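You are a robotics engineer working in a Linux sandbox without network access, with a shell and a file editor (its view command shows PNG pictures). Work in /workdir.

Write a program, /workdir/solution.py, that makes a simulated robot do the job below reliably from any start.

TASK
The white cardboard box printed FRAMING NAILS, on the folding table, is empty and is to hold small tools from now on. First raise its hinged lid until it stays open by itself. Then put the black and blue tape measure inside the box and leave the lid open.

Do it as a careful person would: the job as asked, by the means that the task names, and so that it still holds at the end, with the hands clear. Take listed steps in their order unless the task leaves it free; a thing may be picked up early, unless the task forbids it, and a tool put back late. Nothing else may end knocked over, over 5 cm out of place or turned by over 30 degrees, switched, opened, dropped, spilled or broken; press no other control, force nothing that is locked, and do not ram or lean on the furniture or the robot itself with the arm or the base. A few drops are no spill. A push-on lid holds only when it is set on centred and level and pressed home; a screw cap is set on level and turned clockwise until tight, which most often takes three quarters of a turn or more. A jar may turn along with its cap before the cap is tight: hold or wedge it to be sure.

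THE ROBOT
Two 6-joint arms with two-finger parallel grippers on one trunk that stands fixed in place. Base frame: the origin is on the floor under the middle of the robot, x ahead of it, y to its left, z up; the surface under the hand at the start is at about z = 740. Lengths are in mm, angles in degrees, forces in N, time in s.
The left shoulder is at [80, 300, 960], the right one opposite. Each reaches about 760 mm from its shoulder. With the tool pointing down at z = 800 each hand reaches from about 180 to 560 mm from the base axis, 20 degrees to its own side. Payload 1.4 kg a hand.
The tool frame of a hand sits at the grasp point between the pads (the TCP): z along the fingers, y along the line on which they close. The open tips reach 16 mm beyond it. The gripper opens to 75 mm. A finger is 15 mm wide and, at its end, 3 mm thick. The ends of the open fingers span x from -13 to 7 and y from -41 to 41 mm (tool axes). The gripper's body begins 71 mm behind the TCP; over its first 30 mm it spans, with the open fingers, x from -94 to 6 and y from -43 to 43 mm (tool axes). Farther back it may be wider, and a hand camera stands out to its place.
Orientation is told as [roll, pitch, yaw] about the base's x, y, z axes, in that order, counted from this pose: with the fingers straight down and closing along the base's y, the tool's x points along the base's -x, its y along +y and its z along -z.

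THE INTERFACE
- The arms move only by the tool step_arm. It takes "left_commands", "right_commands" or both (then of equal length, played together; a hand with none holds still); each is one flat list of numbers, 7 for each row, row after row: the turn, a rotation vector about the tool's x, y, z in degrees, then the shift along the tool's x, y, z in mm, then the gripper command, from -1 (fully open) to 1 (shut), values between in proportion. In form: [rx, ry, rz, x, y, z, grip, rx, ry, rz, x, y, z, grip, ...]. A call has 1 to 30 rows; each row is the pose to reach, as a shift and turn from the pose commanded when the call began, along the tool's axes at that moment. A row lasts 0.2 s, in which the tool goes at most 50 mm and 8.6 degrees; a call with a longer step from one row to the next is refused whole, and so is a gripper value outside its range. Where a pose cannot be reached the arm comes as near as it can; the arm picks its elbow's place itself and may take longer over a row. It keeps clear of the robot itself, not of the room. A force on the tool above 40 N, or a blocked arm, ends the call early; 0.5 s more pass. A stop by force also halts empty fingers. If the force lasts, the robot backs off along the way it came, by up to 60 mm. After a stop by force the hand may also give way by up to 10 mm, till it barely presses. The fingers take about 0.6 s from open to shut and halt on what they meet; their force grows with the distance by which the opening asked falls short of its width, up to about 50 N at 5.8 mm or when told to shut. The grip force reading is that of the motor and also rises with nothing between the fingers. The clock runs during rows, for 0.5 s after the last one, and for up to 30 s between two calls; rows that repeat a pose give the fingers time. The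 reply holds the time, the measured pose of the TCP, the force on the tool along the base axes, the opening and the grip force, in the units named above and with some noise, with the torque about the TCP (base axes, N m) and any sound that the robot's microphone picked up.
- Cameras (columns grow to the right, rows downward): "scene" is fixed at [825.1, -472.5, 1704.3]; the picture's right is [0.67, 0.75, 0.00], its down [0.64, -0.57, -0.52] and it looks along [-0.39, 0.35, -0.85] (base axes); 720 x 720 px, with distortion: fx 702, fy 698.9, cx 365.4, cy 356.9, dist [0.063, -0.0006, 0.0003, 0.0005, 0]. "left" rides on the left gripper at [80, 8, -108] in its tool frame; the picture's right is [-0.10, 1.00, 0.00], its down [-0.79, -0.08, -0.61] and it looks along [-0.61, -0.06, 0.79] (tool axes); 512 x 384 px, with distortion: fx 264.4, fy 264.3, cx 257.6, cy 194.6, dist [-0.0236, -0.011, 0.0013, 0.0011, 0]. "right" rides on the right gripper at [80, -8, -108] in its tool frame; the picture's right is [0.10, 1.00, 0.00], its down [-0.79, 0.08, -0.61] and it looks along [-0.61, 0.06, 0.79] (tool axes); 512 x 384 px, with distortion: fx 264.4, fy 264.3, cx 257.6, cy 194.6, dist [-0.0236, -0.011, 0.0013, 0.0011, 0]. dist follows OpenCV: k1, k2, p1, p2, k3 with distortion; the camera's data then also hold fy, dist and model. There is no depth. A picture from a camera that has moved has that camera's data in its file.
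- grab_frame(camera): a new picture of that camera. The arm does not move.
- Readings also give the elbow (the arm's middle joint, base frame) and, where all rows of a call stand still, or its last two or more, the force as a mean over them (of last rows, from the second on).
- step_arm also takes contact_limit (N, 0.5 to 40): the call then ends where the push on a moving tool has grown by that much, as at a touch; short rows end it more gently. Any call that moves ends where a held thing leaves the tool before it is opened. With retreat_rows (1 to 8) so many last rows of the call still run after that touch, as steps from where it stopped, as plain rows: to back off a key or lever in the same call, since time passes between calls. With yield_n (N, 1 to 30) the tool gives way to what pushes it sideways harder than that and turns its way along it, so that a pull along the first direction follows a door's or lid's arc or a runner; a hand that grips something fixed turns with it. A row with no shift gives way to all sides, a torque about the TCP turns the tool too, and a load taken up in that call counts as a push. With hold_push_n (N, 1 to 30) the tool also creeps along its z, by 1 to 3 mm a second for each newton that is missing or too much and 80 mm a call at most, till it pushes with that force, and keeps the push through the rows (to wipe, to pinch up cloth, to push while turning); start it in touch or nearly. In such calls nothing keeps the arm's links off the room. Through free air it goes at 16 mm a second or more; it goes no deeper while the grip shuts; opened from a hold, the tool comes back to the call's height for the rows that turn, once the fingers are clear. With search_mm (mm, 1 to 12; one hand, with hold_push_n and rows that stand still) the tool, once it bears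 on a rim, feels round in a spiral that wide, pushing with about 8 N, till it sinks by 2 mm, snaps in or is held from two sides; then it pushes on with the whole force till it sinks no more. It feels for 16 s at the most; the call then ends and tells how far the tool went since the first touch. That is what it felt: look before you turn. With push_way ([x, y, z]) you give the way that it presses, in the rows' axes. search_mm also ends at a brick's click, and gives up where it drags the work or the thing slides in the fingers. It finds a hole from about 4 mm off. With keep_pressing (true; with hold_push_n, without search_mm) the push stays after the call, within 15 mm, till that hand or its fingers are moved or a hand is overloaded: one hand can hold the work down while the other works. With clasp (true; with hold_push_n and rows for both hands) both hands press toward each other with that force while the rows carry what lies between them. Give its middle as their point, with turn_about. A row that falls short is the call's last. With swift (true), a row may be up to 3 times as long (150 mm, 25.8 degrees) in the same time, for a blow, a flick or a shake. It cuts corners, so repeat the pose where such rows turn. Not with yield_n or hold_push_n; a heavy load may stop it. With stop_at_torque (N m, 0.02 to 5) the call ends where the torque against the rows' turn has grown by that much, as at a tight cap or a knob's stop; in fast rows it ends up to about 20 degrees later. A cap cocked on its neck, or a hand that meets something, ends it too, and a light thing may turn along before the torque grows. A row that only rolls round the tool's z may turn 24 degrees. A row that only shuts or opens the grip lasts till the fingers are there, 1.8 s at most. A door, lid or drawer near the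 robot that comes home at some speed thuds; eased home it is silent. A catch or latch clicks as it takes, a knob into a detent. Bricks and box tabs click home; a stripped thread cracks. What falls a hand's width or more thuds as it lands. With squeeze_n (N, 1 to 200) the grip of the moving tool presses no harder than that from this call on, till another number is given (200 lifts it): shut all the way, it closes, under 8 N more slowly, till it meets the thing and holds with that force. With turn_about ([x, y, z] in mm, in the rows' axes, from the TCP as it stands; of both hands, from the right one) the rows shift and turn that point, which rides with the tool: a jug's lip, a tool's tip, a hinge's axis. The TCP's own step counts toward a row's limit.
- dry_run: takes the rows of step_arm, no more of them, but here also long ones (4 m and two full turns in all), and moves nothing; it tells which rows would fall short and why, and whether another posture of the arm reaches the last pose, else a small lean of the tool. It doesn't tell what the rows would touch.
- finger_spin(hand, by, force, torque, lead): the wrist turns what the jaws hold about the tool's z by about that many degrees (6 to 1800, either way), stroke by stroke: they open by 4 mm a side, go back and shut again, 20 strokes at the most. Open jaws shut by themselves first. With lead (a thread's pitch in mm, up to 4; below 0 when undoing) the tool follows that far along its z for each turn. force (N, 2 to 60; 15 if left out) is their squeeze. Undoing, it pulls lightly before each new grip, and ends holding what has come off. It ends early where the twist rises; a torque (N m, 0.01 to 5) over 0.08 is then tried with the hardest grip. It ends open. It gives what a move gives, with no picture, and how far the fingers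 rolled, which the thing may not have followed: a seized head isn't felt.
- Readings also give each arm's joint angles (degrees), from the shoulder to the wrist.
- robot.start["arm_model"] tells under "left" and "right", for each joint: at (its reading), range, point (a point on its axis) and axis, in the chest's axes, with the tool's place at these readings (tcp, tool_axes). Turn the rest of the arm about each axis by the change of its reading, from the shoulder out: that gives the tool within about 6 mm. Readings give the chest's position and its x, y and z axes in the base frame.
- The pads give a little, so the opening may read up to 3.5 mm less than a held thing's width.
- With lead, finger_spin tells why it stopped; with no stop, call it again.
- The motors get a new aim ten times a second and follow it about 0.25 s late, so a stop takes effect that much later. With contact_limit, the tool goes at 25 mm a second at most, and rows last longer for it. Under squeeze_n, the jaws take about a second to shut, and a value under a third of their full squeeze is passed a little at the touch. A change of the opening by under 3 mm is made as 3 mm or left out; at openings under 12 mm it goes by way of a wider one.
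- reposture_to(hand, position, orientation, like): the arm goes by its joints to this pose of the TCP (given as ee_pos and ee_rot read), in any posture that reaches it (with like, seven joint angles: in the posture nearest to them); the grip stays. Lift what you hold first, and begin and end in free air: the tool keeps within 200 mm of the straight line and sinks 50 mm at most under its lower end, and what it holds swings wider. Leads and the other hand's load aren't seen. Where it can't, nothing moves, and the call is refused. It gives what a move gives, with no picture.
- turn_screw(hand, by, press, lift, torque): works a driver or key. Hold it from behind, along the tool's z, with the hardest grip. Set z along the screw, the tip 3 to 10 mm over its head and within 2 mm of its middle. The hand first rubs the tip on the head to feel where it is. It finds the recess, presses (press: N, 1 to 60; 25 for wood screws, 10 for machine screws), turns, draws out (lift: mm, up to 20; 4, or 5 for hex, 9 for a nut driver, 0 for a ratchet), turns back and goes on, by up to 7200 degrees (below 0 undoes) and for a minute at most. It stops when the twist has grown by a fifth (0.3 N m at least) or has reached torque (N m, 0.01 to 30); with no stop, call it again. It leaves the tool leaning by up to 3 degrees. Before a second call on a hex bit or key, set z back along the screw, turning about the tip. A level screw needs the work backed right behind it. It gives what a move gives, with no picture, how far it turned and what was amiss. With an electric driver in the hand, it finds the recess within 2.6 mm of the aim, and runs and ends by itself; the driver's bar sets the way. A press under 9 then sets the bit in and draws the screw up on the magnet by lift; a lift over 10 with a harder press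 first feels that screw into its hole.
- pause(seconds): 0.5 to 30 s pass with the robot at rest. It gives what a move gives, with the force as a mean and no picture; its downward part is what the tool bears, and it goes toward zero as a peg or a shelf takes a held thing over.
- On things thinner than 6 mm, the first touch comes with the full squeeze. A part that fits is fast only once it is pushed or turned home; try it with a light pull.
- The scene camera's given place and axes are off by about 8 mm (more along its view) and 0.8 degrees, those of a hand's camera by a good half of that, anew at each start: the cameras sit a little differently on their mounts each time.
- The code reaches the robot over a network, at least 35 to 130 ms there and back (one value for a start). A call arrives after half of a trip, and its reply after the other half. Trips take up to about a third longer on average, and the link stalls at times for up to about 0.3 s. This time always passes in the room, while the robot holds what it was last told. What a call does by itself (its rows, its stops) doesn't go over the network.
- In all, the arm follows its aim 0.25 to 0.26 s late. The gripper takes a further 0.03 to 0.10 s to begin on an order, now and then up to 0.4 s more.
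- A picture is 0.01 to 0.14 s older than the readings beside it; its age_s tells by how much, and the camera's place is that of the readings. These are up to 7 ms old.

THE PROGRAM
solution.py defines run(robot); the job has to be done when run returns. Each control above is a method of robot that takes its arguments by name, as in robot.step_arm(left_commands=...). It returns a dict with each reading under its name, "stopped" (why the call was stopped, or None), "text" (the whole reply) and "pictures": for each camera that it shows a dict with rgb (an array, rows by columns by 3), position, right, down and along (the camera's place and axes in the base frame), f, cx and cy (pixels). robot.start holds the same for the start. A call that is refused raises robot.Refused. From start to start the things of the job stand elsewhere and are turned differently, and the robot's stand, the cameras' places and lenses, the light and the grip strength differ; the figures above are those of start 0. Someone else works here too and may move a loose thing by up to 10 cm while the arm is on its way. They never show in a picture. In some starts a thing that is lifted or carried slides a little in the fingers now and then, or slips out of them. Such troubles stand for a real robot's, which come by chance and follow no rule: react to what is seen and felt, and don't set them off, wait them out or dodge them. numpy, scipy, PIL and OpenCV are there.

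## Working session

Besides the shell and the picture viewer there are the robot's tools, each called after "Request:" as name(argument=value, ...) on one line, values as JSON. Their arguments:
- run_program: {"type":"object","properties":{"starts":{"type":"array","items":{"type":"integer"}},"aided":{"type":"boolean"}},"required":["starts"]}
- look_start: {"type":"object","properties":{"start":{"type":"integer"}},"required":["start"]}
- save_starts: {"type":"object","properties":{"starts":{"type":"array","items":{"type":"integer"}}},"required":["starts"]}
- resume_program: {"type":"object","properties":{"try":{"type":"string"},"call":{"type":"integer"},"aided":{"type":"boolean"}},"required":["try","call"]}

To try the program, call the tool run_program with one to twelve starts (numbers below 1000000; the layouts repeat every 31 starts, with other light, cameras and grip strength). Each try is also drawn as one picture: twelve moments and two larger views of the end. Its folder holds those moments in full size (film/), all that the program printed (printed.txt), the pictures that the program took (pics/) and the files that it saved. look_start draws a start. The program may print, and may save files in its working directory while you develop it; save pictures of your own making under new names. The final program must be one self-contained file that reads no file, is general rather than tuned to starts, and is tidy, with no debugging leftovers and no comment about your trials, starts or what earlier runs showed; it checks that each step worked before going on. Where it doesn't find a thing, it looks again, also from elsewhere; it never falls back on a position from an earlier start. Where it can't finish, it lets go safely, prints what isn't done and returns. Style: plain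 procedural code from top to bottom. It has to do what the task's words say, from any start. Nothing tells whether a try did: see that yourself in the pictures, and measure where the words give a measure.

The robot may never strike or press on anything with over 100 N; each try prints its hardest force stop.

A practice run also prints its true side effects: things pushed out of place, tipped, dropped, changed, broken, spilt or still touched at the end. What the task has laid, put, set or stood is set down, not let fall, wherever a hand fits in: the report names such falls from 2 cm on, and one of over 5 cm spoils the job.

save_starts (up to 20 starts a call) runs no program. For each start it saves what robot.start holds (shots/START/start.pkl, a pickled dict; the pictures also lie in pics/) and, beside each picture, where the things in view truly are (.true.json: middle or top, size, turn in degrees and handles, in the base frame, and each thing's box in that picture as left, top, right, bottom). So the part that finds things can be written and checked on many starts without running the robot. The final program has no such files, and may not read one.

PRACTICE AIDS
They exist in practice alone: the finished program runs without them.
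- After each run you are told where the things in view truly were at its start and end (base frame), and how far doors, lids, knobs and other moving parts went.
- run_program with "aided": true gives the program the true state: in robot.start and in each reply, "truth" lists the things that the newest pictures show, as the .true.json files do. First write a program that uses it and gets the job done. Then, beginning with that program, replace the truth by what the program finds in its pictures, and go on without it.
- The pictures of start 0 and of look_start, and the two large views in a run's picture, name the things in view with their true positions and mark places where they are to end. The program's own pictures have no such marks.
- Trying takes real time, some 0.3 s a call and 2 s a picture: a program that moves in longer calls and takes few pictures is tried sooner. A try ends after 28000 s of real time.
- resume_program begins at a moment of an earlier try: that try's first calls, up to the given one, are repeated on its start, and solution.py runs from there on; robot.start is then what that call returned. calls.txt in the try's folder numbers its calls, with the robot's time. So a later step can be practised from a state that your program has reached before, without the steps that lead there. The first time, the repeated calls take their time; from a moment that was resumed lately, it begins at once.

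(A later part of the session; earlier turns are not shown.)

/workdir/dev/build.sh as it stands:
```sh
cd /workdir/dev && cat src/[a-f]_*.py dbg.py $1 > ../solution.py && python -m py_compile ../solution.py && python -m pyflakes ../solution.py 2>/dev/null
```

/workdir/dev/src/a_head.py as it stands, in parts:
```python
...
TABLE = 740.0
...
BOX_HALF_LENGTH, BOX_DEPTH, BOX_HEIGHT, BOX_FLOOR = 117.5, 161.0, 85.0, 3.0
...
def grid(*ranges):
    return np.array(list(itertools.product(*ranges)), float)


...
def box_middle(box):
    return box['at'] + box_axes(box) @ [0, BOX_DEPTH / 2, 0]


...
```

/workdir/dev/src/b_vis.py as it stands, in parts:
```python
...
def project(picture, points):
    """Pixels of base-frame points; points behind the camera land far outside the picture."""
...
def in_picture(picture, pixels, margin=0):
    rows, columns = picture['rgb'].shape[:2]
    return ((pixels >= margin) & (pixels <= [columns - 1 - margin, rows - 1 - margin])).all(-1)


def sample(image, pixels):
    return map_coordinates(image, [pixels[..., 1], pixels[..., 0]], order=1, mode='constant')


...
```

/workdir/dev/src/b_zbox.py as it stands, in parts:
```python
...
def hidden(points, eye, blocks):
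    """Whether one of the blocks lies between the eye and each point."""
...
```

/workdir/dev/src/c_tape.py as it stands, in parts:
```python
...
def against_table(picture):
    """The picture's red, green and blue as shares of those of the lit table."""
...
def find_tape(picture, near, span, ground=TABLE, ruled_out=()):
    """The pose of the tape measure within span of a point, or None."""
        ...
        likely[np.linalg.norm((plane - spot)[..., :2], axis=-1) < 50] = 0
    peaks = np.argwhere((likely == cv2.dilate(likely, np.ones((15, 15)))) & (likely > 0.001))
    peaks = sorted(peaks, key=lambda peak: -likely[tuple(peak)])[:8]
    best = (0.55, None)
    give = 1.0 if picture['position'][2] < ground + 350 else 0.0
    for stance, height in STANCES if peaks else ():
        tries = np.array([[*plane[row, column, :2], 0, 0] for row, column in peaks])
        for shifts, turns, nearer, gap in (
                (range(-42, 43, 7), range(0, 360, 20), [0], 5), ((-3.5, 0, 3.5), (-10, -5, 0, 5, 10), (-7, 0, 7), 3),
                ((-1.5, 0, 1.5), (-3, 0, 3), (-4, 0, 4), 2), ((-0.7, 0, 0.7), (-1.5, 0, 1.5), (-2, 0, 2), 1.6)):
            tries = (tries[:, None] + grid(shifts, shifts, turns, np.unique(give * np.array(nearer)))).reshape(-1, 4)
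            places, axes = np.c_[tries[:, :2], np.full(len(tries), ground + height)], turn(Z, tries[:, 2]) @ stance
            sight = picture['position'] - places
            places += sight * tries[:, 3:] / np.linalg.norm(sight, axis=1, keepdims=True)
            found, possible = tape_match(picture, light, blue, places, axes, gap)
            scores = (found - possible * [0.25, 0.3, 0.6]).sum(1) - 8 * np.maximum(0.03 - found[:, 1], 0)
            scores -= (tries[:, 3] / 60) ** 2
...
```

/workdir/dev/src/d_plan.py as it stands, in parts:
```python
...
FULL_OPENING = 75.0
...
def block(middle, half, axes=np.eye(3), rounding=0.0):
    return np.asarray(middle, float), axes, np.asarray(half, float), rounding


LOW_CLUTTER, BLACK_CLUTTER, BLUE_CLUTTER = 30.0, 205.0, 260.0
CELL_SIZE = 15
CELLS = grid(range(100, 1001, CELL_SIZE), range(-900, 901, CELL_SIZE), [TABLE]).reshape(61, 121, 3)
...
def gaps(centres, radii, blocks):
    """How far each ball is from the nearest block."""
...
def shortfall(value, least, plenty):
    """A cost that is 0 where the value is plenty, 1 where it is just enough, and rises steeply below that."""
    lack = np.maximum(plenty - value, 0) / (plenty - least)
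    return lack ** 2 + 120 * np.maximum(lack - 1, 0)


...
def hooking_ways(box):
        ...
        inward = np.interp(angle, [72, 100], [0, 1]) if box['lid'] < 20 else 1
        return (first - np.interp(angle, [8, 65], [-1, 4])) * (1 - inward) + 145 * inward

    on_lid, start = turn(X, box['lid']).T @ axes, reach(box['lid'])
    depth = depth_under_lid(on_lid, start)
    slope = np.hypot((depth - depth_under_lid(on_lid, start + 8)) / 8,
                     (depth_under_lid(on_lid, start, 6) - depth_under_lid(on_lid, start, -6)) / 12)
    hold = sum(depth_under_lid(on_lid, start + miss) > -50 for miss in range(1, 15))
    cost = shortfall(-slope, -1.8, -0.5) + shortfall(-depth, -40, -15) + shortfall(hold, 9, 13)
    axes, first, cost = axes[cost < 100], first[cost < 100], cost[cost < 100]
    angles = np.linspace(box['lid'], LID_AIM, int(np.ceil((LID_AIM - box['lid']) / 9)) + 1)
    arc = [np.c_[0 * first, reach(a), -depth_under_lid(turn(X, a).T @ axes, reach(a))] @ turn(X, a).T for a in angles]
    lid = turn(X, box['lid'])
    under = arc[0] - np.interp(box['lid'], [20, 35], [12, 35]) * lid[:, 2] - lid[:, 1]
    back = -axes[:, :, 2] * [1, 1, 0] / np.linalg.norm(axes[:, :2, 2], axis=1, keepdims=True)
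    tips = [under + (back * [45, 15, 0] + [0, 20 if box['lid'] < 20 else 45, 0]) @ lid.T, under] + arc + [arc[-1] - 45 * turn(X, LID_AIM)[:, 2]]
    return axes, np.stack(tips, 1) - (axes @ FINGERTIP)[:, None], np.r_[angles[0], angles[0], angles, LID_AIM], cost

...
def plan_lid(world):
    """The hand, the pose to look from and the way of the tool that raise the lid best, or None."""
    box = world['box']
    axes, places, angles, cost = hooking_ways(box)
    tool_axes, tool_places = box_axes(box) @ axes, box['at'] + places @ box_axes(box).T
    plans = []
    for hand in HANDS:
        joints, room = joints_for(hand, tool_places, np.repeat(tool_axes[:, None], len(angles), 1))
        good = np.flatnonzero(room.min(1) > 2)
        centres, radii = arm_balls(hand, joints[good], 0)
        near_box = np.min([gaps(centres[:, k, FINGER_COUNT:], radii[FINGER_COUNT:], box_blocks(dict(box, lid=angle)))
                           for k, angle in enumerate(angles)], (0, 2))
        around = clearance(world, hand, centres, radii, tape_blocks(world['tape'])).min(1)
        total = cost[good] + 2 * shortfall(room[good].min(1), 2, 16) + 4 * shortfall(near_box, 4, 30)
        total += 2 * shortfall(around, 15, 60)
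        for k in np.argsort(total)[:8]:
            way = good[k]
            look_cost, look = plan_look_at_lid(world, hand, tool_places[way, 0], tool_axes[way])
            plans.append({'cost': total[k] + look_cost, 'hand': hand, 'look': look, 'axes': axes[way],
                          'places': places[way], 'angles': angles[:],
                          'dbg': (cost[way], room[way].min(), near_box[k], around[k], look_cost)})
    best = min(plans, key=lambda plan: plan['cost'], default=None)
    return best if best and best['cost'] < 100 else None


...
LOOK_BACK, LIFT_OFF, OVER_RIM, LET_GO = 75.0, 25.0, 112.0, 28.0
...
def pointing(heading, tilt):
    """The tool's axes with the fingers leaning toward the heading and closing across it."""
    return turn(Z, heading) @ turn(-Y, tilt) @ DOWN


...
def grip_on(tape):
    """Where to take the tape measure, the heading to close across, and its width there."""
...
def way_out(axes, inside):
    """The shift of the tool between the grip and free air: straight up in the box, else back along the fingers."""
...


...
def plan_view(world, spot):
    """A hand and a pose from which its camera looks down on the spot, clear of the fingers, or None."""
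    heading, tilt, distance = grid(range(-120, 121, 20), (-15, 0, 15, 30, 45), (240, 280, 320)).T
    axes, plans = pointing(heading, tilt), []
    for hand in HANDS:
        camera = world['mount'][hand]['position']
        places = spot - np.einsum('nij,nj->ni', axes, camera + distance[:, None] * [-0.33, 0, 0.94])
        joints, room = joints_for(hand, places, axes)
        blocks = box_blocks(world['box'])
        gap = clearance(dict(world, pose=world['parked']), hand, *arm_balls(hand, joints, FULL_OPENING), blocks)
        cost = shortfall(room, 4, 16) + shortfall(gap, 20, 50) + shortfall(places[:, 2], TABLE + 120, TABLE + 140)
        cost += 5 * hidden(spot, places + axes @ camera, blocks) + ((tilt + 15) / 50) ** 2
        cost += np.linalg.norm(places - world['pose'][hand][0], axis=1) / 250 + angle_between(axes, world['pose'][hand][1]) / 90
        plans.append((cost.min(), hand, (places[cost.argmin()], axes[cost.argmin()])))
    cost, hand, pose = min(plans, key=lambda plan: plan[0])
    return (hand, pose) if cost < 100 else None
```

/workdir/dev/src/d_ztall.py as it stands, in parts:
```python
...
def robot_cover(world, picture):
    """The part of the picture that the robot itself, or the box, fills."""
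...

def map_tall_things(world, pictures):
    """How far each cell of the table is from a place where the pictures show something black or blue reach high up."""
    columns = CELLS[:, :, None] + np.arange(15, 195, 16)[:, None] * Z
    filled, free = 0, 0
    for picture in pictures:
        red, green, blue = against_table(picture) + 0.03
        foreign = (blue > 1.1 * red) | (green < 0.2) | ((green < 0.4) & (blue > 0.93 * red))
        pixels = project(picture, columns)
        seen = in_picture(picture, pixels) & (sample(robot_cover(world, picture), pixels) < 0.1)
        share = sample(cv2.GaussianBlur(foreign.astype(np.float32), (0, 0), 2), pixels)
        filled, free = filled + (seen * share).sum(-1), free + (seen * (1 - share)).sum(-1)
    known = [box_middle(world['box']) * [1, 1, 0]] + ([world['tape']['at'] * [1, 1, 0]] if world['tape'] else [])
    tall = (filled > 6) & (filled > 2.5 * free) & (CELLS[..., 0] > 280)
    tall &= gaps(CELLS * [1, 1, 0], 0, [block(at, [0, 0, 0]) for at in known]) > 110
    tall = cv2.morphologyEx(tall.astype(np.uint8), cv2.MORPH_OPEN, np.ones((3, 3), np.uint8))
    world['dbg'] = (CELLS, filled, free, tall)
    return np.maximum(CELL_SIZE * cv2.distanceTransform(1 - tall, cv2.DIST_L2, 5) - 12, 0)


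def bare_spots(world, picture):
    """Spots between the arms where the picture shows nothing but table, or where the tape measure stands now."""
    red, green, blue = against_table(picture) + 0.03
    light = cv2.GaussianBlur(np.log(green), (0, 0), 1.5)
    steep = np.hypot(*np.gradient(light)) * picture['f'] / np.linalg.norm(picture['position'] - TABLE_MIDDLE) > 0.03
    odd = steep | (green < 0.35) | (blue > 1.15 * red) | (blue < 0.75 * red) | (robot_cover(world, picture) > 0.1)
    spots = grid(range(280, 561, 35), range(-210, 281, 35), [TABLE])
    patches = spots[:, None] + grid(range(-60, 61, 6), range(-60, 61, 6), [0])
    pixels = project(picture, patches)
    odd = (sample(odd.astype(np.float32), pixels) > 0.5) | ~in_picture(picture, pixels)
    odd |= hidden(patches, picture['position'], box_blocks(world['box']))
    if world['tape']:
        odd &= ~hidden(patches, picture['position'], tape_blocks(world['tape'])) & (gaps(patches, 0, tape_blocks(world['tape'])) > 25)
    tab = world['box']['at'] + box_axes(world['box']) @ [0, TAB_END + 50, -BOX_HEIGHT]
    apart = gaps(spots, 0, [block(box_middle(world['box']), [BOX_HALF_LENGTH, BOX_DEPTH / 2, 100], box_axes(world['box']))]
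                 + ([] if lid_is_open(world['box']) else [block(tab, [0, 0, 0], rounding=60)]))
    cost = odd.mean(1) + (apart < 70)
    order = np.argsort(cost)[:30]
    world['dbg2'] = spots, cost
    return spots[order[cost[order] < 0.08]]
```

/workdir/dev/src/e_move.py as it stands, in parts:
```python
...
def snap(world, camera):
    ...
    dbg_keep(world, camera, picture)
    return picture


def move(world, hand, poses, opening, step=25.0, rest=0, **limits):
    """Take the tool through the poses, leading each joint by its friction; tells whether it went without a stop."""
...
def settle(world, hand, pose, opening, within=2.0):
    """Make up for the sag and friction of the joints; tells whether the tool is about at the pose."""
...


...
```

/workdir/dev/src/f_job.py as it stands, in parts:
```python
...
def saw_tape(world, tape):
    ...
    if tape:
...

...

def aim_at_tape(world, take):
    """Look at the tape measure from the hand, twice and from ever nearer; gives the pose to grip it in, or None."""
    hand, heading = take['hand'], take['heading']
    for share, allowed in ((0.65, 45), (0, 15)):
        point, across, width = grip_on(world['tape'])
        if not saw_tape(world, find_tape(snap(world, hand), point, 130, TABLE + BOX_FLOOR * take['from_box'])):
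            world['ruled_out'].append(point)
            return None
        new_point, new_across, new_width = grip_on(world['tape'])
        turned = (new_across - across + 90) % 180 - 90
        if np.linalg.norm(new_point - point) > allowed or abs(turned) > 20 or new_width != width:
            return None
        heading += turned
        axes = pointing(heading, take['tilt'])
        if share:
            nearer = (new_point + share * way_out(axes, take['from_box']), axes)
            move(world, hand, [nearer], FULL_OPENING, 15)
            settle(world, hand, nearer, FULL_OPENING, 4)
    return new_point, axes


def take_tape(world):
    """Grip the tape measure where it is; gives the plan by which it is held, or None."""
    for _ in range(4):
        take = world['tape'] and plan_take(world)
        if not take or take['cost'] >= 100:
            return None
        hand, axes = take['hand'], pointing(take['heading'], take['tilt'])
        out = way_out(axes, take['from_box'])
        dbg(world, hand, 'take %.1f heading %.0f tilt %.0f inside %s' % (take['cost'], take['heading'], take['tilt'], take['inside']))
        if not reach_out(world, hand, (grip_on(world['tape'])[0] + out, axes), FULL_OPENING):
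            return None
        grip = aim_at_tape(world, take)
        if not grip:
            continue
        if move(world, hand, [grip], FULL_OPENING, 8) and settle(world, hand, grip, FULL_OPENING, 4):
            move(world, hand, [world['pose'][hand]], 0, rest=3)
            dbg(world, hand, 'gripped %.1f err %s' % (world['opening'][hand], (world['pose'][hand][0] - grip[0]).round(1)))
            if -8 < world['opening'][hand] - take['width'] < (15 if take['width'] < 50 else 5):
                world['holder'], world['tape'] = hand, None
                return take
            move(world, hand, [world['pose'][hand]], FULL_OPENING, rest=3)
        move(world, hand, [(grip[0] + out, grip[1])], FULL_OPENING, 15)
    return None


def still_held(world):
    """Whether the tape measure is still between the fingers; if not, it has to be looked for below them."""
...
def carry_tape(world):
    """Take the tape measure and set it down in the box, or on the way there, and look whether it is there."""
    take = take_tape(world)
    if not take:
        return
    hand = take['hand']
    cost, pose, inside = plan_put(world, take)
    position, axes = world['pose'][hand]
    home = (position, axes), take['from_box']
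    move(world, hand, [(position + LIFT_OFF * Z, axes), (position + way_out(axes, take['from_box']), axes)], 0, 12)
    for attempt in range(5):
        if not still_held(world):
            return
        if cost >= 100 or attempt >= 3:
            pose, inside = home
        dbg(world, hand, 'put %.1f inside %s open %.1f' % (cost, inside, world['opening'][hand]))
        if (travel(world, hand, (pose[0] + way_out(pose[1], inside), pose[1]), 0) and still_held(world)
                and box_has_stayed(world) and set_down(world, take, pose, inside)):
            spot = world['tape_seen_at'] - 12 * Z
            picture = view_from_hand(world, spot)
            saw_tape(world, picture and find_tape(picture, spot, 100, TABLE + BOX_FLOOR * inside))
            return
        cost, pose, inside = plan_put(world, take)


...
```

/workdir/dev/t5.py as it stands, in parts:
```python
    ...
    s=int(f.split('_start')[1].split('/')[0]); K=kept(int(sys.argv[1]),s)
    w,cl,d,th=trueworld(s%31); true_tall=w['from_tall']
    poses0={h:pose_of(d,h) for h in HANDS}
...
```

View /workdir/dev/z.png

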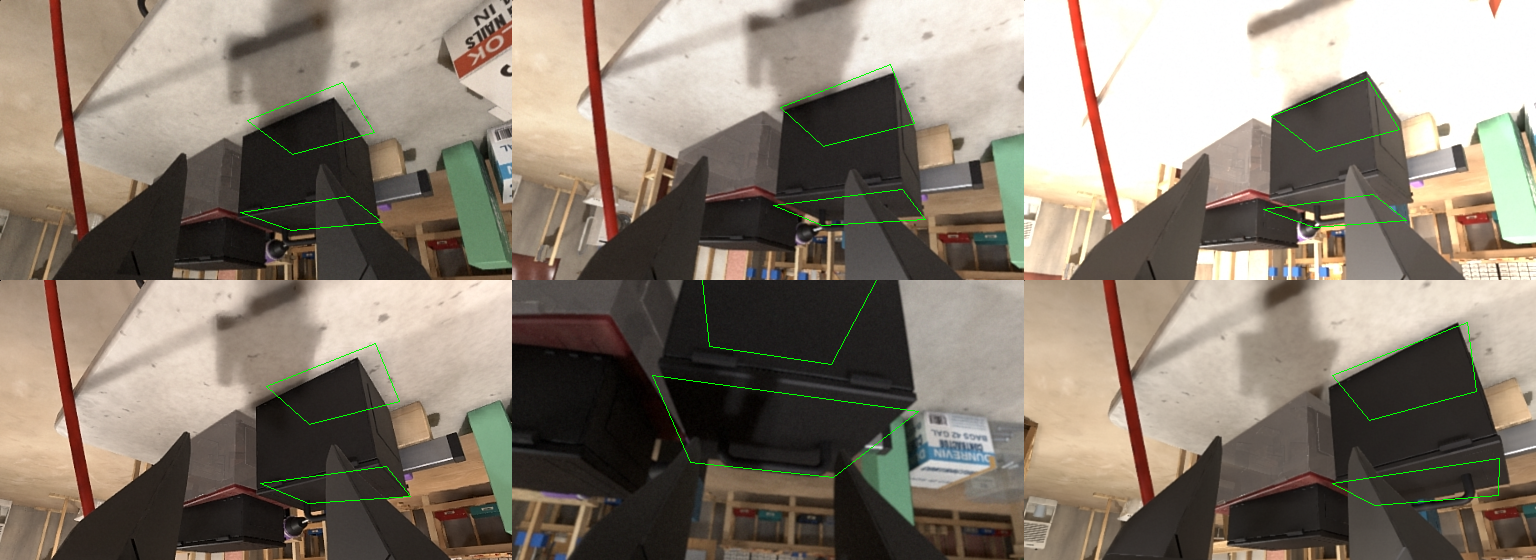

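```bash
cd /workdir/dev && python - <<'E'
p='/workdir/dev/src/d_ztall.py'; s=open(p).read()
a=s.index('def map_tall_things'); b=s.index('def bare_spots')
s=s[:a]+'''def map_tall_things(world, pictures):
    """For the tall black things and the tall blue ones, their top and how far each cell of the table is from them.

    One stands where the pictures show its colour all the way up from the table.
    """
    columns = CELLS[:, :, None] + np.arange(15, 195, 16)[:, None] * Z
    counts = 0
    for picture in pictures:
        red, green, blue = against_table(picture) + 0.03
        bluish = (blue > 1.1 * red) & (green > 0.3)
        foreign = (blue > 1.1 * red) | (green < 0.22) | ((green < 0.4) & (blue > 0.83 * red))
        pixels = project(picture, columns)
        seen = in_picture(picture, pixels) & (sample(robot_cover(world, picture), pixels) < 0.1)
        counts = counts + np.array([(seen * sample(cv2.GaussianBlur(mask.astype(np.float32), (0, 0), 2), pixels)).sum(-1)
                                    for mask in (bluish, foreign, ~foreign)])
    bluish, filled, free = counts
    known = [box_middle(world['box'])] + ([world['tape']['at']] if world['tape'] else [])
    tall = (filled > 6) & (filled > 2.5 * free) & (CELLS[..., 0] > 280)
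    tall &= gaps(CELLS, 0, [block(at, [0, 0, 100]) for at in known]) > 110
    tall = cv2.morphologyEx(tall.astype(np.uint8), cv2.MORPH_OPEN, np.ones((3, 3), np.uint8)) > 0
    world['dbg'] = (CELLS, filled, free, tall * (1 - 0.6 * (bluish < 0.25 * filled)))
    return [(TABLE + height, np.maximum(CELL_SIZE * cv2.distanceTransform((~cells).astype(np.uint8), cv2.DIST_L2, 5) - 8, 0))
            for height, cells in ((BLACK_CLUTTER, tall), (BLUE_CLUTTER, tall & (bluish > 0.25 * filled))) if cells.any()]


'''+s[b:]
open(p,'w').write(s)

p='/workdir/dev/src/d_plan.py'; s=open(p).read()
s=s.replace("    return best if best and best['cost'] < 100 else None","    return best if best and best['cost'] < 200 else None")
s=s.replace("    cost = shortfall(-slope, -1.8, -0.5) + shortfall(-depth, -40, -15) + shortfall(hold, 9, 13)\n    axes, first, cost = axes[cost < 100], first[cost < 100], cost[cost < 100]",
"    cost = shortfall(-slope, -1.8, -0.5) + shortfall(-depth, -40, -15) + shortfall(hold, 9, 13)\n    axes, first, cost = axes[cost <= 3], first[cost <= 3], cost[cost <= 3]")
s=s.replace("        cost += 5 * hidden(spot, places + axes @ camera, blocks) + ((tilt + 15) / 50) ** 2",
"        cost += 8 * hidden(spot + grid((-30, 30), (-30, 30), (-15,)), (places + axes @ camera)[:, None], blocks).mean(1)\n        cost += ((tilt + 15) / 50) ** 2")
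open(p,'w').write(s)

p='/workdir/dev/src/c_tape.py'; s=open(p).read()
s=s.replace("range(0, 360, 20), [0], 5)","range(0, 360, 20), (-14, 0, 14), 5)")
open(p,'w').write(s)

p='/workdir/dev/src/f_job.py'; s=open(p).read()
a=s.index('def aim_at_tape'); b=s.index('def take_tape')
s=s[:a]+'''def aim_at_tape(world, take):
    """Look at the tape measure from the hand, then again from nearer; gives the pose to grip it in, or None."""
    hand, (point, across, width) = take['hand'], grip_on(world['tape'])
    twist = take['heading'] - across
    for allowed, trust, share in ((55, 1.0, 0.65), (25, 0.6, 0)):
        if not saw_tape(world, find_tape(snap(world, hand), point, 130, TABLE + BOX_FLOOR * take['from_box'])):
            world['ruled_out'].append(point)
            return None
        new_point, new_across, new_width = grip_on(world['tape'])
        turned = (new_across - across + 90) % 180 - 90
        if np.linalg.norm(new_point - point) > allowed or abs(turned) > 25 or new_width != width:
            return None
        point, across = point + trust * (new_point - point), across + 0.5 * turned
        axes = pointing(across + twist, take['tilt'])
        if share:
            nearer = (point + share * way_out(axes, take['from_box']), axes)
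            move(world, hand, [nearer], FULL_OPENING, 15)
            settle(world, hand, nearer, FULL_OPENING, 5)
    return point, axes


'''+s[b:]
s=s.replace('''    move(world, hand, [(position + LIFT_OFF * Z, axes), (position + way_out(axes, take['from_box']), axes)], 0, 12)
''','''    lift = [(position + LIFT_OFF * Z, axes), (position + way_out(axes, take['from_box']), axes)]
    if not move(world, hand, lift, 0, 12) and still_held(world):
        move(world, hand, lift, 0, 6)
''')
s=s.replace('''            saw_tape(world, picture and find_tape(picture, spot, 100, TABLE + BOX_FLOOR * inside))
''','''            tape = picture and find_tape(picture, spot, 70, TABLE + BOX_FLOOR * inside)
            saw_tape(world, tape and dict(tape, at=np.r_[spot[:2], tape['at'][2]]))
''')
open(p,'w').write(s)
E
sed -i "s/true_tall=w\['from_tall'\]/true_tall=w['tall']/; s/w\['from_tall'\]/w['tall']/g" t5.py; python t5.py 10; sh build.sh
```

```text
0 [ 0.7 16.4 19.  11.8  1. ] [ 0.7 16.4 19.  23.4  1. ]
1 [ 0.3 15.2 51.9 28.1  0.8] [ 0.3 15.2 51.9 28.1  0.8]
13 [ 0.4 33.8 46.4 44.   0.9] [ 0.4 33.8 46.4 44.   0.9]
21 [ 0.4 14.5 47.5 33.4  0.9] [ 0.4 14.5 47.5 33.4  0.9]
23 [ 0.5 12.3 14.6 28.   1.3] [ 0.5 12.3 14.6 28.   1.3]
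5 [ 0.6 33.1 43.4 39.3  0.7] [ 0.6 33.1 43.4 39.3  0.7]
```

View /workdir/dev/z.png

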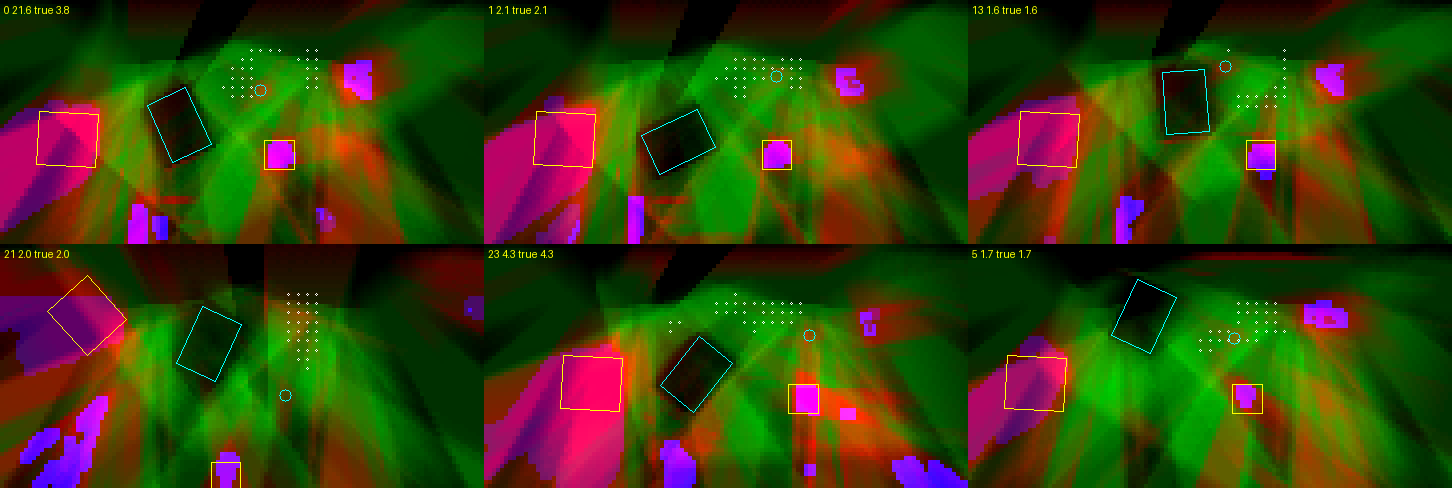

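Request:
run_program(starts=[31,33,34,35,37,38,39,40,41,42,43,45], aided=true)

```text
start 31: the program ran to its end; ended at 96 s after 46 calls; force stops 0; side effects: none; picture: runs/011_start31/film.png
truly, at the start (base frame, mm): framing nail box lid middle [573.0, -246.0, 826.0], turned to -0.0 degrees (shut 0.0, open 125.0); tape measure middle [433.0, 71.0, 773.0], turned -180.0 degrees; battery charger middle [375.0, 470.0, 779.0], turned 98.0 degrees; framing nail box middle [572.0, -245.0, 782.0], turned 24.0 degrees; hammer middle [565.0, 120.0, 756.0], turned 94.0 degrees; battery pack middle [539.0, 503.0, 766.0], turned 110.0 degrees; blue water beaker middle [675.0, 140.0, 870.0], turned 90.0 degrees; ear defenders middle [690.0, 450.0, 781.0], turned 170.0 degrees; black tool case lid middle [618.0, -655.0, 933.0], turned to -0.0 degrees (shut 0.0, open 115.0); black tool case middle [615.0, -655.0, 832.0], turned 87.0 degrees
truly, at the end (base frame, mm): framing nail box lid middle [523.0, -133.0, 894.0], turned to 120.7 degrees (shut 0.0, open 125.0); tape measure middle [577.0, -258.0, 776.0], turned 179.0 degrees; framing nail box inside top [575.0, -244.0, 743.0], turned 25.0 degrees; battery charger middle [375.0, 470.0, 779.0], turned 98.0 degrees; battery pack middle [539.0, 503.0, 766.0], turned 110.0 degrees; black tool case lid middle [618.0, -655.0, 933.0], turned to -0.0 degrees (shut 0.0, open 115.0)
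truly, parts that move: framing nail box lid turns from 0 (shut) to 125 (open) degrees: -0 at the start, -0 to 120.7 on the way, 120.7 at the end; black tool case lid turns from 0 (shut) to 115 (open) degrees: -0 at the start, -0 to -0 on the way, -0 at the end; short lag screw tub lid turns from 0 (shut) to 115 (open) degrees: -0 at the start, -0 to -0 on the way, -0 at the end; long lag screw tub lid turns from 0 (shut) to 115 (open) degrees: -0 at the start, -0 to -0 on the way, -0 at the end
The lid is open and the tape measure is in the box.

start 33: the program ran to its end; ended at 122 s after 53 calls; force stops 0; side effects: none; picture: runs/011_start33/film.png
truly, at the start (base frame, mm): framing nail box lid middle [463.0, -206.0, 826.0], turned to -0.0 degrees (shut 0.0, open 125.0); tape measure middle [447.0, 116.0, 773.0], turned -150.0 degrees; framing nail box middle [465.0, -206.0, 782.0], turned -81.0 degrees; hammer middle [565.0, 170.0, 756.0], turned 94.0 degrees; battery charger middle [375.0, 520.0, 779.0], turned 98.0 degrees; blue water beaker middle [675.0, 190.0, 870.0], turned 90.0 degrees; battery pack middle [539.0, 553.0, 766.0], turned 110.0 degrees; black tool case lid middle [618.0, -605.0, 933.0], turned to -0.0 degrees (shut 0.0, open 115.0); black tool case middle [615.0, -605.0, 832.0], turned 87.0 degrees; ear defenders middle [690.0, 500.0, 781.0], turned 170.0 degrees
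truly, at the end (base frame, mm): framing nail box lid middle [584.0, -188.0, 897.0], turned to 117.2 degrees (shut 0.0, open 125.0); tape measure middle [483.0, -217.0, 776.0], turned 177.0 degrees; battery charger middle [375.0, 520.0, 779.0], turned 98.0 degrees; black tool case lid middle [618.0, -605.0, 933.0], turned to -0.0 degrees (shut 0.0, open 115.0); battery pack middle [539.0, 553.0, 766.0], turned 110.0 degrees
truly, parts that move: framing nail box lid turns from 0 (shut) to 125 (open) degrees: -0 at the start, -0 to 117.2 on the way, 117.2 at the end; black tool case lid turns from 0 (shut) to 115 (open) degrees: -0 at the start, -0 to -0 on the way, -0 at the end; short lag screw tub lid turns from 0 (shut) to 115 (open) degrees: -0 at the start, -0 to -0 on the way, -0 at the end; long lag screw tub lid turns from 0 (shut) to 115 (open) degrees: -0 at the start, -0 to -0 on the way, -0 at the end
The lid is open and the tape measure is in the box.

start 34: the program ran to its end; ended at 93 s after 44 calls; force stops 0; side effects: none; picture: runs/011_start34/film.png
truly, at the start (base frame, mm): framing nail box lid middle [457.0, -205.0, 826.0], turned to -0.0 degrees (shut 0.0, open 125.0); tape measure middle [241.0, 88.0, 773.0], turned 74.0 degrees; framing nail box middle [457.0, -203.0, 782.0], turned 8.0 degrees; hammer middle [515.0, 170.0, 756.0], turned 94.0 degrees; battery charger middle [325.0, 520.0, 779.0], turned 98.0 degrees; blue water beaker middle [625.0, 190.0, 870.0], turned 90.0 degrees; battery pack middle [489.0, 553.0, 766.0], turned 110.0 degrees; black tool case lid middle [568.0, -605.0, 933.0], turned to -0.0 degrees (shut 0.0, open 115.0); black tool case middle [565.0, -605.0, 832.0], turned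 87.0 degrees; ear defenders middle [640.0, 500.0, 781.0], turned 170.0 degrees; spirit level middle [700.0, -600.0, 854.0], turned 91.0 degrees; two-inch lag screw middle [790.0, -92.0, 831.0], turned 2.0 degrees
truly, at the end (base frame, mm): framing nail box lid middle [441.0, -78.0, 894.0], turned to 121.4 degrees (shut 0.0, open 125.0); tape measure middle [448.0, -187.0, 776.0], turned -1.0 degrees; framing nail box inside top [458.0, -201.0, 743.0], turned 8.0 degrees; battery charger middle [325.0, 520.0, 779.0], turned 98.0 degrees; black tool case lid middle [568.0, -605.0, 933.0], turned to -0.0 degrees (shut 0.0, open 115.0); battery pack middle [489.0, 553.0, 766.0], turned 110.0 degrees; black tool case middle [565.0, -605.0, 832.0], turned 87.0 degrees
truly, parts that move: framing nail box lid turns from 0 (shut) to 125 (open) degrees: -0 at the start, -0 to 121.4 on the way, 121.4 at the end; black tool case lid turns from 0 (shut) to 115 (open) degrees: -0 at the start, -0 to -0 on the way, -0 at the end; short lag screw tub lid turns from 0 (shut) to 115 (open) degrees: -0 at the start, -0 to -0 on the way, -0 at the end; long lag screw tub lid turns from 0 (shut) to 115 (open) degrees: -0 at the start, -0 to -0 on the way, -0 at the end
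The lid is open and the tape measure is in the box.

start 35: the program ran to its end; ended at 128 s after 56 calls; force stops 0; side effects: none; picture: runs/011_start35/film.png
truly, at the start (base frame, mm): framing nail box lid middle [605.0, -224.0, 826.0], turned to -0.0 degrees (shut 0.0, open 125.0); tape measure middle [397.0, 203.0, 773.0], turned -154.0 degrees; hammer middle [565.0, 170.0, 756.0], turned 94.0 degrees; battery charger middle [375.0, 520.0, 779.0], turned 98.0 degrees; framing nail box middle [606.0, -223.0, 782.0], turned -56.0 degrees; blue water beaker middle [675.0, 190.0, 870.0], turned 90.0 degrees; battery pack middle [539.0, 553.0, 766.0], turned 110.0 degrees; black tool case lid middle [618.0, -605.0, 933.0], turned to -0.0 degrees (shut 0.0, open 115.0); black tool case middle [615.0, -605.0, 832.0], turned 87.0 degrees; ear defenders middle [690.0, 500.0, 781.0], turned 170.0 degrees
truly, at the end (base frame, mm): framing nail box lid middle [711.0, -155.0, 897.0], turned to 117.0 degrees (shut 0.0, open 125.0); battery charger middle [375.0, 520.0, 779.0], turned 98.0 degrees; battery pack middle [539.0, 553.0, 766.0], turned 110.0 degrees; black tool case lid middle [618.0, -605.0, 933.0], turned to -0.0 degrees (shut 0.0, open 115.0)
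truly, parts that move: framing nail box lid turns from 0 (shut) to 125 (open) degrees: -0 at the start, -0 to 117 on the way, 117 at the end; black tool case lid turns from 0 (shut) to 115 (open) degrees: -0 at the start, -0 to -0 on the way, -0 at the end; short lag screw tub lid turns from 0 (shut) to 115 (open) degrees: -0 at the start, -0 to -0 on the way, -0 at the end; long lag screw tub lid turns from 0 (shut) to 115 (open) degrees: -0 at the start, -0 to -0 on the way, -0 at the end
The lid is open and the tape measure is in the box.

start 37: the program ran to its end; ended at 199 s after 84 calls; force stops 0; side effects: none; picture: runs/011_start37/film.png
truly, at the start (base frame, mm): framing nail box lid middle [540.0, -157.0, 826.0], turned to -0.0 degrees (shut 0.0, open 125.0); tape measure middle [390.0, 203.0, 773.0], turned 49.0 degrees; hammer middle [565.0, 170.0, 756.0], turned 94.0 degrees; framing nail box middle [539.0, -156.0, 782.0], turned 49.0 degrees; battery charger middle [375.0, 520.0, 779.0], turned 98.0 degrees; blue water beaker middle [675.0, 190.0, 870.0], turned 90.0 degrees; battery pack middle [539.0, 553.0, 766.0], turned 110.0 degrees; black tool case lid middle [618.0, -605.0, 933.0], turned to -0.0 degrees (shut 0.0, open 115.0); black tool case middle [615.0, -605.0, 832.0], turned 87.0 degrees; ear defenders middle [690.0, 500.0, 781.0], turned 170.0 degrees
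truly, at the end (base frame, mm): framing nail box lid middle [446.0, -74.0, 896.0], turned to 118.6 degrees (shut 0.0, open 125.0); tape measure middle [532.0, -167.0, 759.0], turned -82.0 degrees; framing nail box inside top [537.0, -153.0, 743.0], turned 49.0 degrees; black tool case lid middle [618.0, -605.0, 933.0], turned to -0.0 degrees (shut 0.0, open 115.0)
truly, parts that move: framing nail box lid turns from 0 (shut) to 125 (open) degrees: -0 at the start, -0 to 118.6 on the way, 118.6 at the end; black tool case lid turns from 0 (shut) to 115 (open) degrees: -0 at the start, -0 to -0 on the way, -0 at the end; short lag screw tub lid turns from 0 (shut) to 115 (open) degrees: -0 at the start, -0 to -0 on the way, -0 at the end; long lag screw tub lid turns from 0 (shut) to 115 (open) degrees: -0 at the start, -0 to -0 on the way, -0 at the end
The lid is open and the tape measure is in the box.

start 38: the program ran to its end; ended at 100 s after 46 calls; force stops 0; side effects: none; picture: runs/011_start38/film.png
truly, at the start (base frame, mm): framing nail box lid middle [470.0, -195.0, 826.0], turned to -0.0 degrees (shut 0.0, open 125.0); tape measure middle [406.0, 123.0, 773.0], turned -95.0 degrees; framing nail box middle [470.0, -197.0, 782.0], turned -176.0 degrees; hammer middle [515.0, 120.0, 756.0], turned 94.0 degrees; battery charger middle [325.0, 470.0, 779.0], turned 98.0 degrees; battery pack middle [489.0, 503.0, 766.0], turned 110.0 degrees; blue water beaker middle [625.0, 140.0, 870.0], turned 90.0 degrees; ear defenders middle [640.0, 450.0, 781.0], turned 170.0 degrees; black tool case lid middle [568.0, -655.0, 933.0], turned to -0.0 degrees (shut 0.0, open 115.0); black tool case middle [565.0, -655.0, 832.0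], turned 87.0 degrees; two-inch lag screw middle [790.0, -142.0, 831.0], turned 2.0 degrees; three-inch lag screw middle [776.0, -101.0, 750.0], turned 96.0 degrees; two-inch lag screw middle [793.0, -85.0, 831.0], turned 4.0 degrees
truly, at the end (base frame, mm): framing nail box lid middle [479.0, -318.0, 896.0], turned to 118.5 degrees (shut 0.0, open 125.0); tape measure middle [467.0, -215.0, 776.0], turned 106.0 degrees; framing nail box inside top [470.0, -198.0, 743.0], turned -176.0 degrees; battery charger middle [325.0, 470.0, 779.0], turned 98.0 degrees; battery pack middle [489.0, 503.0, 766.0], turned 110.0 degrees; black tool case lid middle [568.0, -655.0, 933.0], turned to -0.0 degrees (shut 0.0, open 115.0); black tool case middle [565.0, -655.0, 832.0], turned 87.0 degrees; framing nail box middle [470.0, -198.0, 782.0], turned -176.0 degrees
truly, parts that move: framing nail box lid turns from 0 (shut) to 125 (open) degrees: -0 at the start, -0 to 118.5 on the way, 118.5 at the end; black tool case lid turns from 0 (shut) to 115 (open) degrees: -0 at the start, -0 to -0 on the way, -0 at the end; short lag screw tub lid turns from 0 (shut) to 115 (open) degrees: -0 at the start, -0 to -0 on the way, -0 at the end; long lag screw tub lid turns from 0 (shut) to 115 (open) degrees: -0 at the start, -0 to -0 on the way, -0 at the end
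The lid is open and the tape measure is in the box.

start 39: the program ran to its end; ended at 98 s after 46 calls; force stops 0; side effects: none; picture: runs/011_start39/film.png
truly, at the start (base frame, mm): framing nail box lid middle [585.0, -220.0, 826.0], turned to -0.0 degrees (shut 0.0, open 125.0); tape measure middle [344.0, 1.0, 773.0], turned 66.0 degrees; hammer middle [565.0, 170.0, 756.0], turned 94.0 degrees; framing nail box middle [585.0, -222.0, 782.0], turned 180.0 degrees; battery charger middle [375.0, 520.0, 779.0], turned 98.0 degrees; blue water beaker middle [675.0, 190.0, 870.0], turned 90.0 degrees; battery pack middle [539.0, 553.0, 766.0], turned 110.0 degrees; black tool case lid middle [618.0, -605.0, 933.0], turned to -0.0 degrees (shut 0.0, open 115.0); black tool case middle [615.0, -605.0, 832.0], turned 87.0 degrees; ear defenders middle [690.0, 500.0, 781.0], turned 170.0 degrees
truly, at the end (base frame, mm): framing nail box lid middle [586.0, -345.0, 898.0], turned to 115.5 degrees (shut 0.0, open 125.0); tape measure middle [539.0, -240.0, 776.0], turned 17.0 degrees; framing nail box inside top [586.0, -228.0, 743.0], turned -180.0 degrees; battery charger middle [375.0, 520.0, 779.0], turned 98.0 degrees; black tool case lid middle [618.0, -605.0, 933.0], turned to -0.0 degrees (shut 0.0, open 115.0); battery pack middle [539.0, 553.0, 766.0], turned 110.0 degrees; black tool case middle [615.0, -605.0, 832.0], turned 87.0 degrees
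truly, parts that move: framing nail box lid turns from 0 (shut) to 125 (open) degrees: -0 at the start, -0 to 115.5 on the way, 115.5 at the end; black tool case lid turns from 0 (shut) to 115 (open) degrees: -0 at the start, -0 to -0 on the way, -0 at the end; short lag screw tub lid turns from 0 (shut) to 115 (open) degrees: -0 at the start, -0 to -0 on the way, -0 at the end; long lag screw tub lid turns from 0 (shut) to 115 (open) degrees: -0 at the start, -0 to -0 on the way, -0 at the end
The lid is open and the tape measure is in the box.

start 40: the program ran to its end; ended at 92 s after 47 calls; force stops 0; side effects: none; picture: runs/011_start40/film.png
truly, at the start (base frame, mm): framing nail box lid middle [543.0, -331.0, 826.0], turned to -0.0 degrees (shut 0.0, open 125.0); tape measure middle [367.0, -102.0, 773.0], turned -143.0 degrees; battery charger middle [375.0, 470.0, 779.0], turned 98.0 degrees; hammer middle [565.0, 120.0, 756.0], turned 94.0 degrees; battery pack middle [539.0, 503.0, 766.0], turned 110.0 degrees; blue water beaker middle [675.0, 140.0, 870.0], turned 90.0 degrees; ear defenders middle [690.0, 450.0, 781.0], turned 170.0 degrees; black tool case middle [615.0, -655.0, 832.0], turned 87.0 degrees; black tool case lid middle [618.0, -655.0, 933.0], turned to -0.0 degrees (shut 0.0, open 115.0)
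truly, at the end (base frame, mm): framing nail box lid middle [485.0, -441.0, 897.0], turned to 117.3 degrees (shut 0.0, open 125.0); tape measure middle [531.0, -324.0, 776.0], turned 167.0 degrees; framing nail box inside top [541.0, -336.0, 743.0], turned 152.0 degrees; battery charger middle [375.0, 470.0, 779.0], turned 98.0 degrees; battery pack middle [539.0, 503.0, 766.0], turned 110.0 degrees; framing nail box middle [541.0, -336.0, 782.0], turned 152.0 degrees; black tool case lid middle [618.0, -655.0, 933.0], turned to -0.0 degrees (shut 0.0, open 115.0)
truly, parts that move: framing nail box lid turns from 0 (shut) to 125 (open) degrees: -0 at the start, -0 to 117.3 on the way, 117.3 at the end; black tool case lid turns from 0 (shut) to 115 (open) degrees: -0 at the start, -0 to -0 on the way, -0 at the end; short lag screw tub lid turns from 0 (shut) to 115 (open) degrees: -0 at the start, -0 to -0 on the way, -0 at the end; long lag screw tub lid turns from 0 (shut) to 115 (open) degrees: -0 at the start, -0 to -0 on the way, -0 at the end
The lid is open and the tape measure is in the box.

start 41: the program ran to its end; ended at 110 s after 45 calls; force stops 0; side effects: tape was dropped, not set down; tape measure was let fall 7 cm into its place; picture: runs/011_start41/film.png
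truly, at the start (base frame, mm): framing nail box lid middle [549.0, -123.0, 826.0], turned to -0.0 degrees (shut 0.0, open 125.0); tape measure middle [296.0, 138.0, 773.0], turned -53.0 degrees; hammer middle [515.0, 220.0, 756.0], turned 94.0 degrees; blue water beaker middle [625.0, 240.0, 870.0], turned 90.0 degrees; framing nail box middle [548.0, -122.0, 782.0], turned 32.0 degrees; battery charger middle [325.0, 570.0, 779.0], turned 98.0 degrees; black tool case lid middle [568.0, -555.0, 933.0], turned to -0.0 degrees (shut 0.0, open 115.0); black tool case middle [565.0, -555.0, 832.0], turned 87.0 degrees; battery pack middle [489.0, 603.0, 766.0], turned 110.0 degrees; ear defenders middle [640.0, 550.0, 781.0], turned 170.0 degrees; spirit level middle [700.0, -550.0, 854.0], turned 91.0 degrees; level rest block middle [700.0, -555.0, 784.0], turned 91.0 degrees
truly, at the end (base frame, mm): framing nail box lid middle [482.0, -11.0, 896.0], turned to 118.7 degrees (shut 0.0, open 125.0); tape measure middle [276.0, 41.0, 756.0], turned -50.0 degrees; framing nail box inside top [545.0, -113.0, 743.0], turned 32.0 degrees; battery charger middle [325.0, 570.0, 779.0], turned 98.0 degrees; battery pack middle [489.0, 603.0, 766.0], turned 110.0 degrees; hammer middle [515.0, 220.0, 756.0], turned 94.0 degrees
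truly, parts that move: framing nail box lid turns from 0 (shut) to 125 (open) degrees: -0 at the start, -0 to 118.7 on the way, 118.7 at the end; black tool case lid turns from 0 (shut) to 115 (open) degrees: -0 at the start, -0 to -0 on the way, -0 at the end; short lag screw tub lid turns from 0 (shut) to 115 (open) degrees: -0 at the start, -0 to -0 on the way, -0 at the end; long lag screw tub lid turns from 0 (shut) to 115 (open) degrees: -0 at the start, -0 to -0 on the way, -0 at the end
Not done: the robot refused a move (row 4 steps farther than a row can; nothing moved).

start 42: the program ran to its end; ended at 105 s after 48 calls; force stops 0; side effects: none; picture: runs/011_start42/film.png
truly, at the start (base frame, mm): framing nail box lid middle [535.0, -199.0, 826.0], turned to -0.0 degrees (shut 0.0, open 125.0); tape measure middle [431.0, 134.0, 773.0], turned 43.0 degrees; framing nail box middle [534.0, -200.0, 782.0], turned 142.0 degrees; hammer middle [565.0, 170.0, 756.0], turned 94.0 degrees; battery charger middle [375.0, 520.0, 779.0], turned 98.0 degrees; blue water beaker middle [675.0, 190.0, 870.0], turned 90.0 degrees; battery pack middle [539.0, 553.0, 766.0], turned 110.0 degrees; black tool case lid middle [618.0, -605.0, 933.0], turned to -0.0 degrees (shut 0.0, open 115.0); black tool case middle [615.0, -605.0, 832.0], turned 87.0 degrees; ear defenders middle [690.0, 500.0, 781.0], turned 170.0 degrees
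truly, at the end (base frame, mm): framing nail box lid middle [457.0, -300.0, 894.0], turned to 121.0 degrees (shut 0.0, open 125.0); tape measure middle [519.0, -190.0, 776.0], turned -41.0 degrees; framing nail box inside top [534.0, -204.0, 743.0], turned 141.0 degrees; battery charger middle [375.0, 520.0, 779.0], turned 98.0 degrees; battery pack middle [539.0, 553.0, 766.0], turned 110.0 degrees; black tool case lid middle [618.0, -605.0, 933.0], turned to -0.0 degrees (shut 0.0, open 115.0)
truly, parts that move: framing nail box lid turns from 0 (shut) to 125 (open) degrees: -0 at the start, -0 to 121 on the way, 121 at the end; black tool case lid turns from 0 (shut) to 115 (open) degrees: -0 at the start, -0 to -0 on the way, -0 at the end; short lag screw tub lid turns from 0 (shut) to 115 (open) degrees: -0 at the start, -0 to -0 on the way, -0 at the end; long lag screw tub lid turns from 0 (shut) to 115 (open) degrees: -0 at the start, -0 to -0 on the way, -0 at the end
The lid is open and the tape measure is in the box.

start 43: the program ran to its end; ended at 99 s after 45 calls; force stops 0; side effects: none; picture: runs/011_start43/film.png
truly, at the start (base frame, mm): framing nail box lid middle [463.0, -254.0, 826.0], turned to -0.0 degrees (shut 0.0, open 125.0); tape measure middle [342.0, 9.0, 773.0], turned 134.0 degrees; framing nail box middle [462.0, -252.0, 782.0], turned 18.0 degrees; hammer middle [565.0, 170.0, 756.0], turned 94.0 degrees; battery charger middle [375.0, 520.0, 779.0], turned 98.0 degrees; blue water beaker middle [675.0, 190.0, 870.0], turned 90.0 degrees; battery pack middle [539.0, 553.0, 766.0], turned 110.0 degrees; black tool case lid middle [618.0, -605.0, 933.0], turned to -0.0 degrees (shut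 0.0, open 115.0); black tool case middle [615.0, -605.0, 832.0], turned 87.0 degrees; ear defenders middle [690.0, 500.0, 781.0], turned 170.0 degrees
truly, at the end (base frame, mm): framing nail box lid middle [425.0, -134.0, 897.0], turned to 116.5 degrees (shut 0.0, open 125.0); tape measure middle [462.0, -252.0, 776.0], turned -72.0 degrees; framing nail box inside top [463.0, -245.0, 743.0], turned 19.0 degrees; battery charger middle [375.0, 520.0, 779.0], turned 98.0 degrees; battery pack middle [539.0, 553.0, 766.0], turned 110.0 degrees; black tool case lid middle [618.0, -605.0, 933.0], turned to -0.0 degrees (shut 0.0, open 115.0); framing nail box middle [463.0, -245.0, 782.0], turned 19.0 degrees
truly, parts that move: framing nail box lid turns from 0 (shut) to 125 (open) degrees: -0 at the start, -0 to 116.5 on the way, 116.5 at the end; black tool case lid turns from 0 (shut) to 115 (open) degrees: -0 at the start, -0 to -0 on the way, -0 at the end
The lid is open and the tape measure is in the box.

start 45: the program ran to its end; ended at 96 s after 48 calls; force stops 0; side effects: none; picture: runs/011_start45/film.png
truly, at the start (base frame, mm): framing nail box lid middle [538.0, -190.0, 826.0], turned to -0.0 degrees (shut 0.0, open 125.0); tape measure middle [303.0, 141.0, 773.0], turned 129.0 degrees; framing nail box middle [539.0, -189.0, 782.0], turned -28.0 degrees; hammer middle [565.0, 170.0, 756.0], turned 94.0 degrees; battery charger middle [375.0, 520.0, 779.0], turned 98.0 degrees; blue water beaker middle [675.0, 190.0, 870.0], turned 90.0 degrees; battery pack middle [539.0, 553.0, 766.0], turned 110.0 degrees; black tool case lid middle [618.0, -605.0, 933.0], turned to -0.0 degrees (shut 0.0, open 115.0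); black tool case middle [615.0, -605.0, 832.0], turned 87.0 degrees; ear defenders middle [690.0, 500.0, 781.0], turned 170.0 degrees
truly, at the end (base frame, mm): framing nail box lid middle [596.0, -81.0, 896.0], turned to 118.7 degrees (shut 0.0, open 125.0); tape measure middle [535.0, -183.0, 776.0], turned 58.0 degrees; battery charger middle [375.0, 520.0, 779.0], turned 98.0 degrees; black tool case lid middle [618.0, -605.0, 933.0], turned to -0.0 degrees (shut 0.0, open 115.0)
truly, parts that move: framing nail box lid turns from 0 (shut) to 125 (open) degrees: -0 at the start, -0 to 118.7 on the way, 118.7 at the end; black tool case lid turns from 0 (shut) to 115 (open) degrees: -0 at the start, -0 to -0 on the way, -0 at the end; short lag screw tub lid turns from 0 (shut) to 115 (open) degrees: -0 at the start, -0 to -0 on the way, -0 at the end; long lag screw tub lid turns from 0 (shut) to 115 (open) degrees: -0 at the start, -0 to -0 on the way, -0 at the end
The lid is open and the tape measure is in the box.
```

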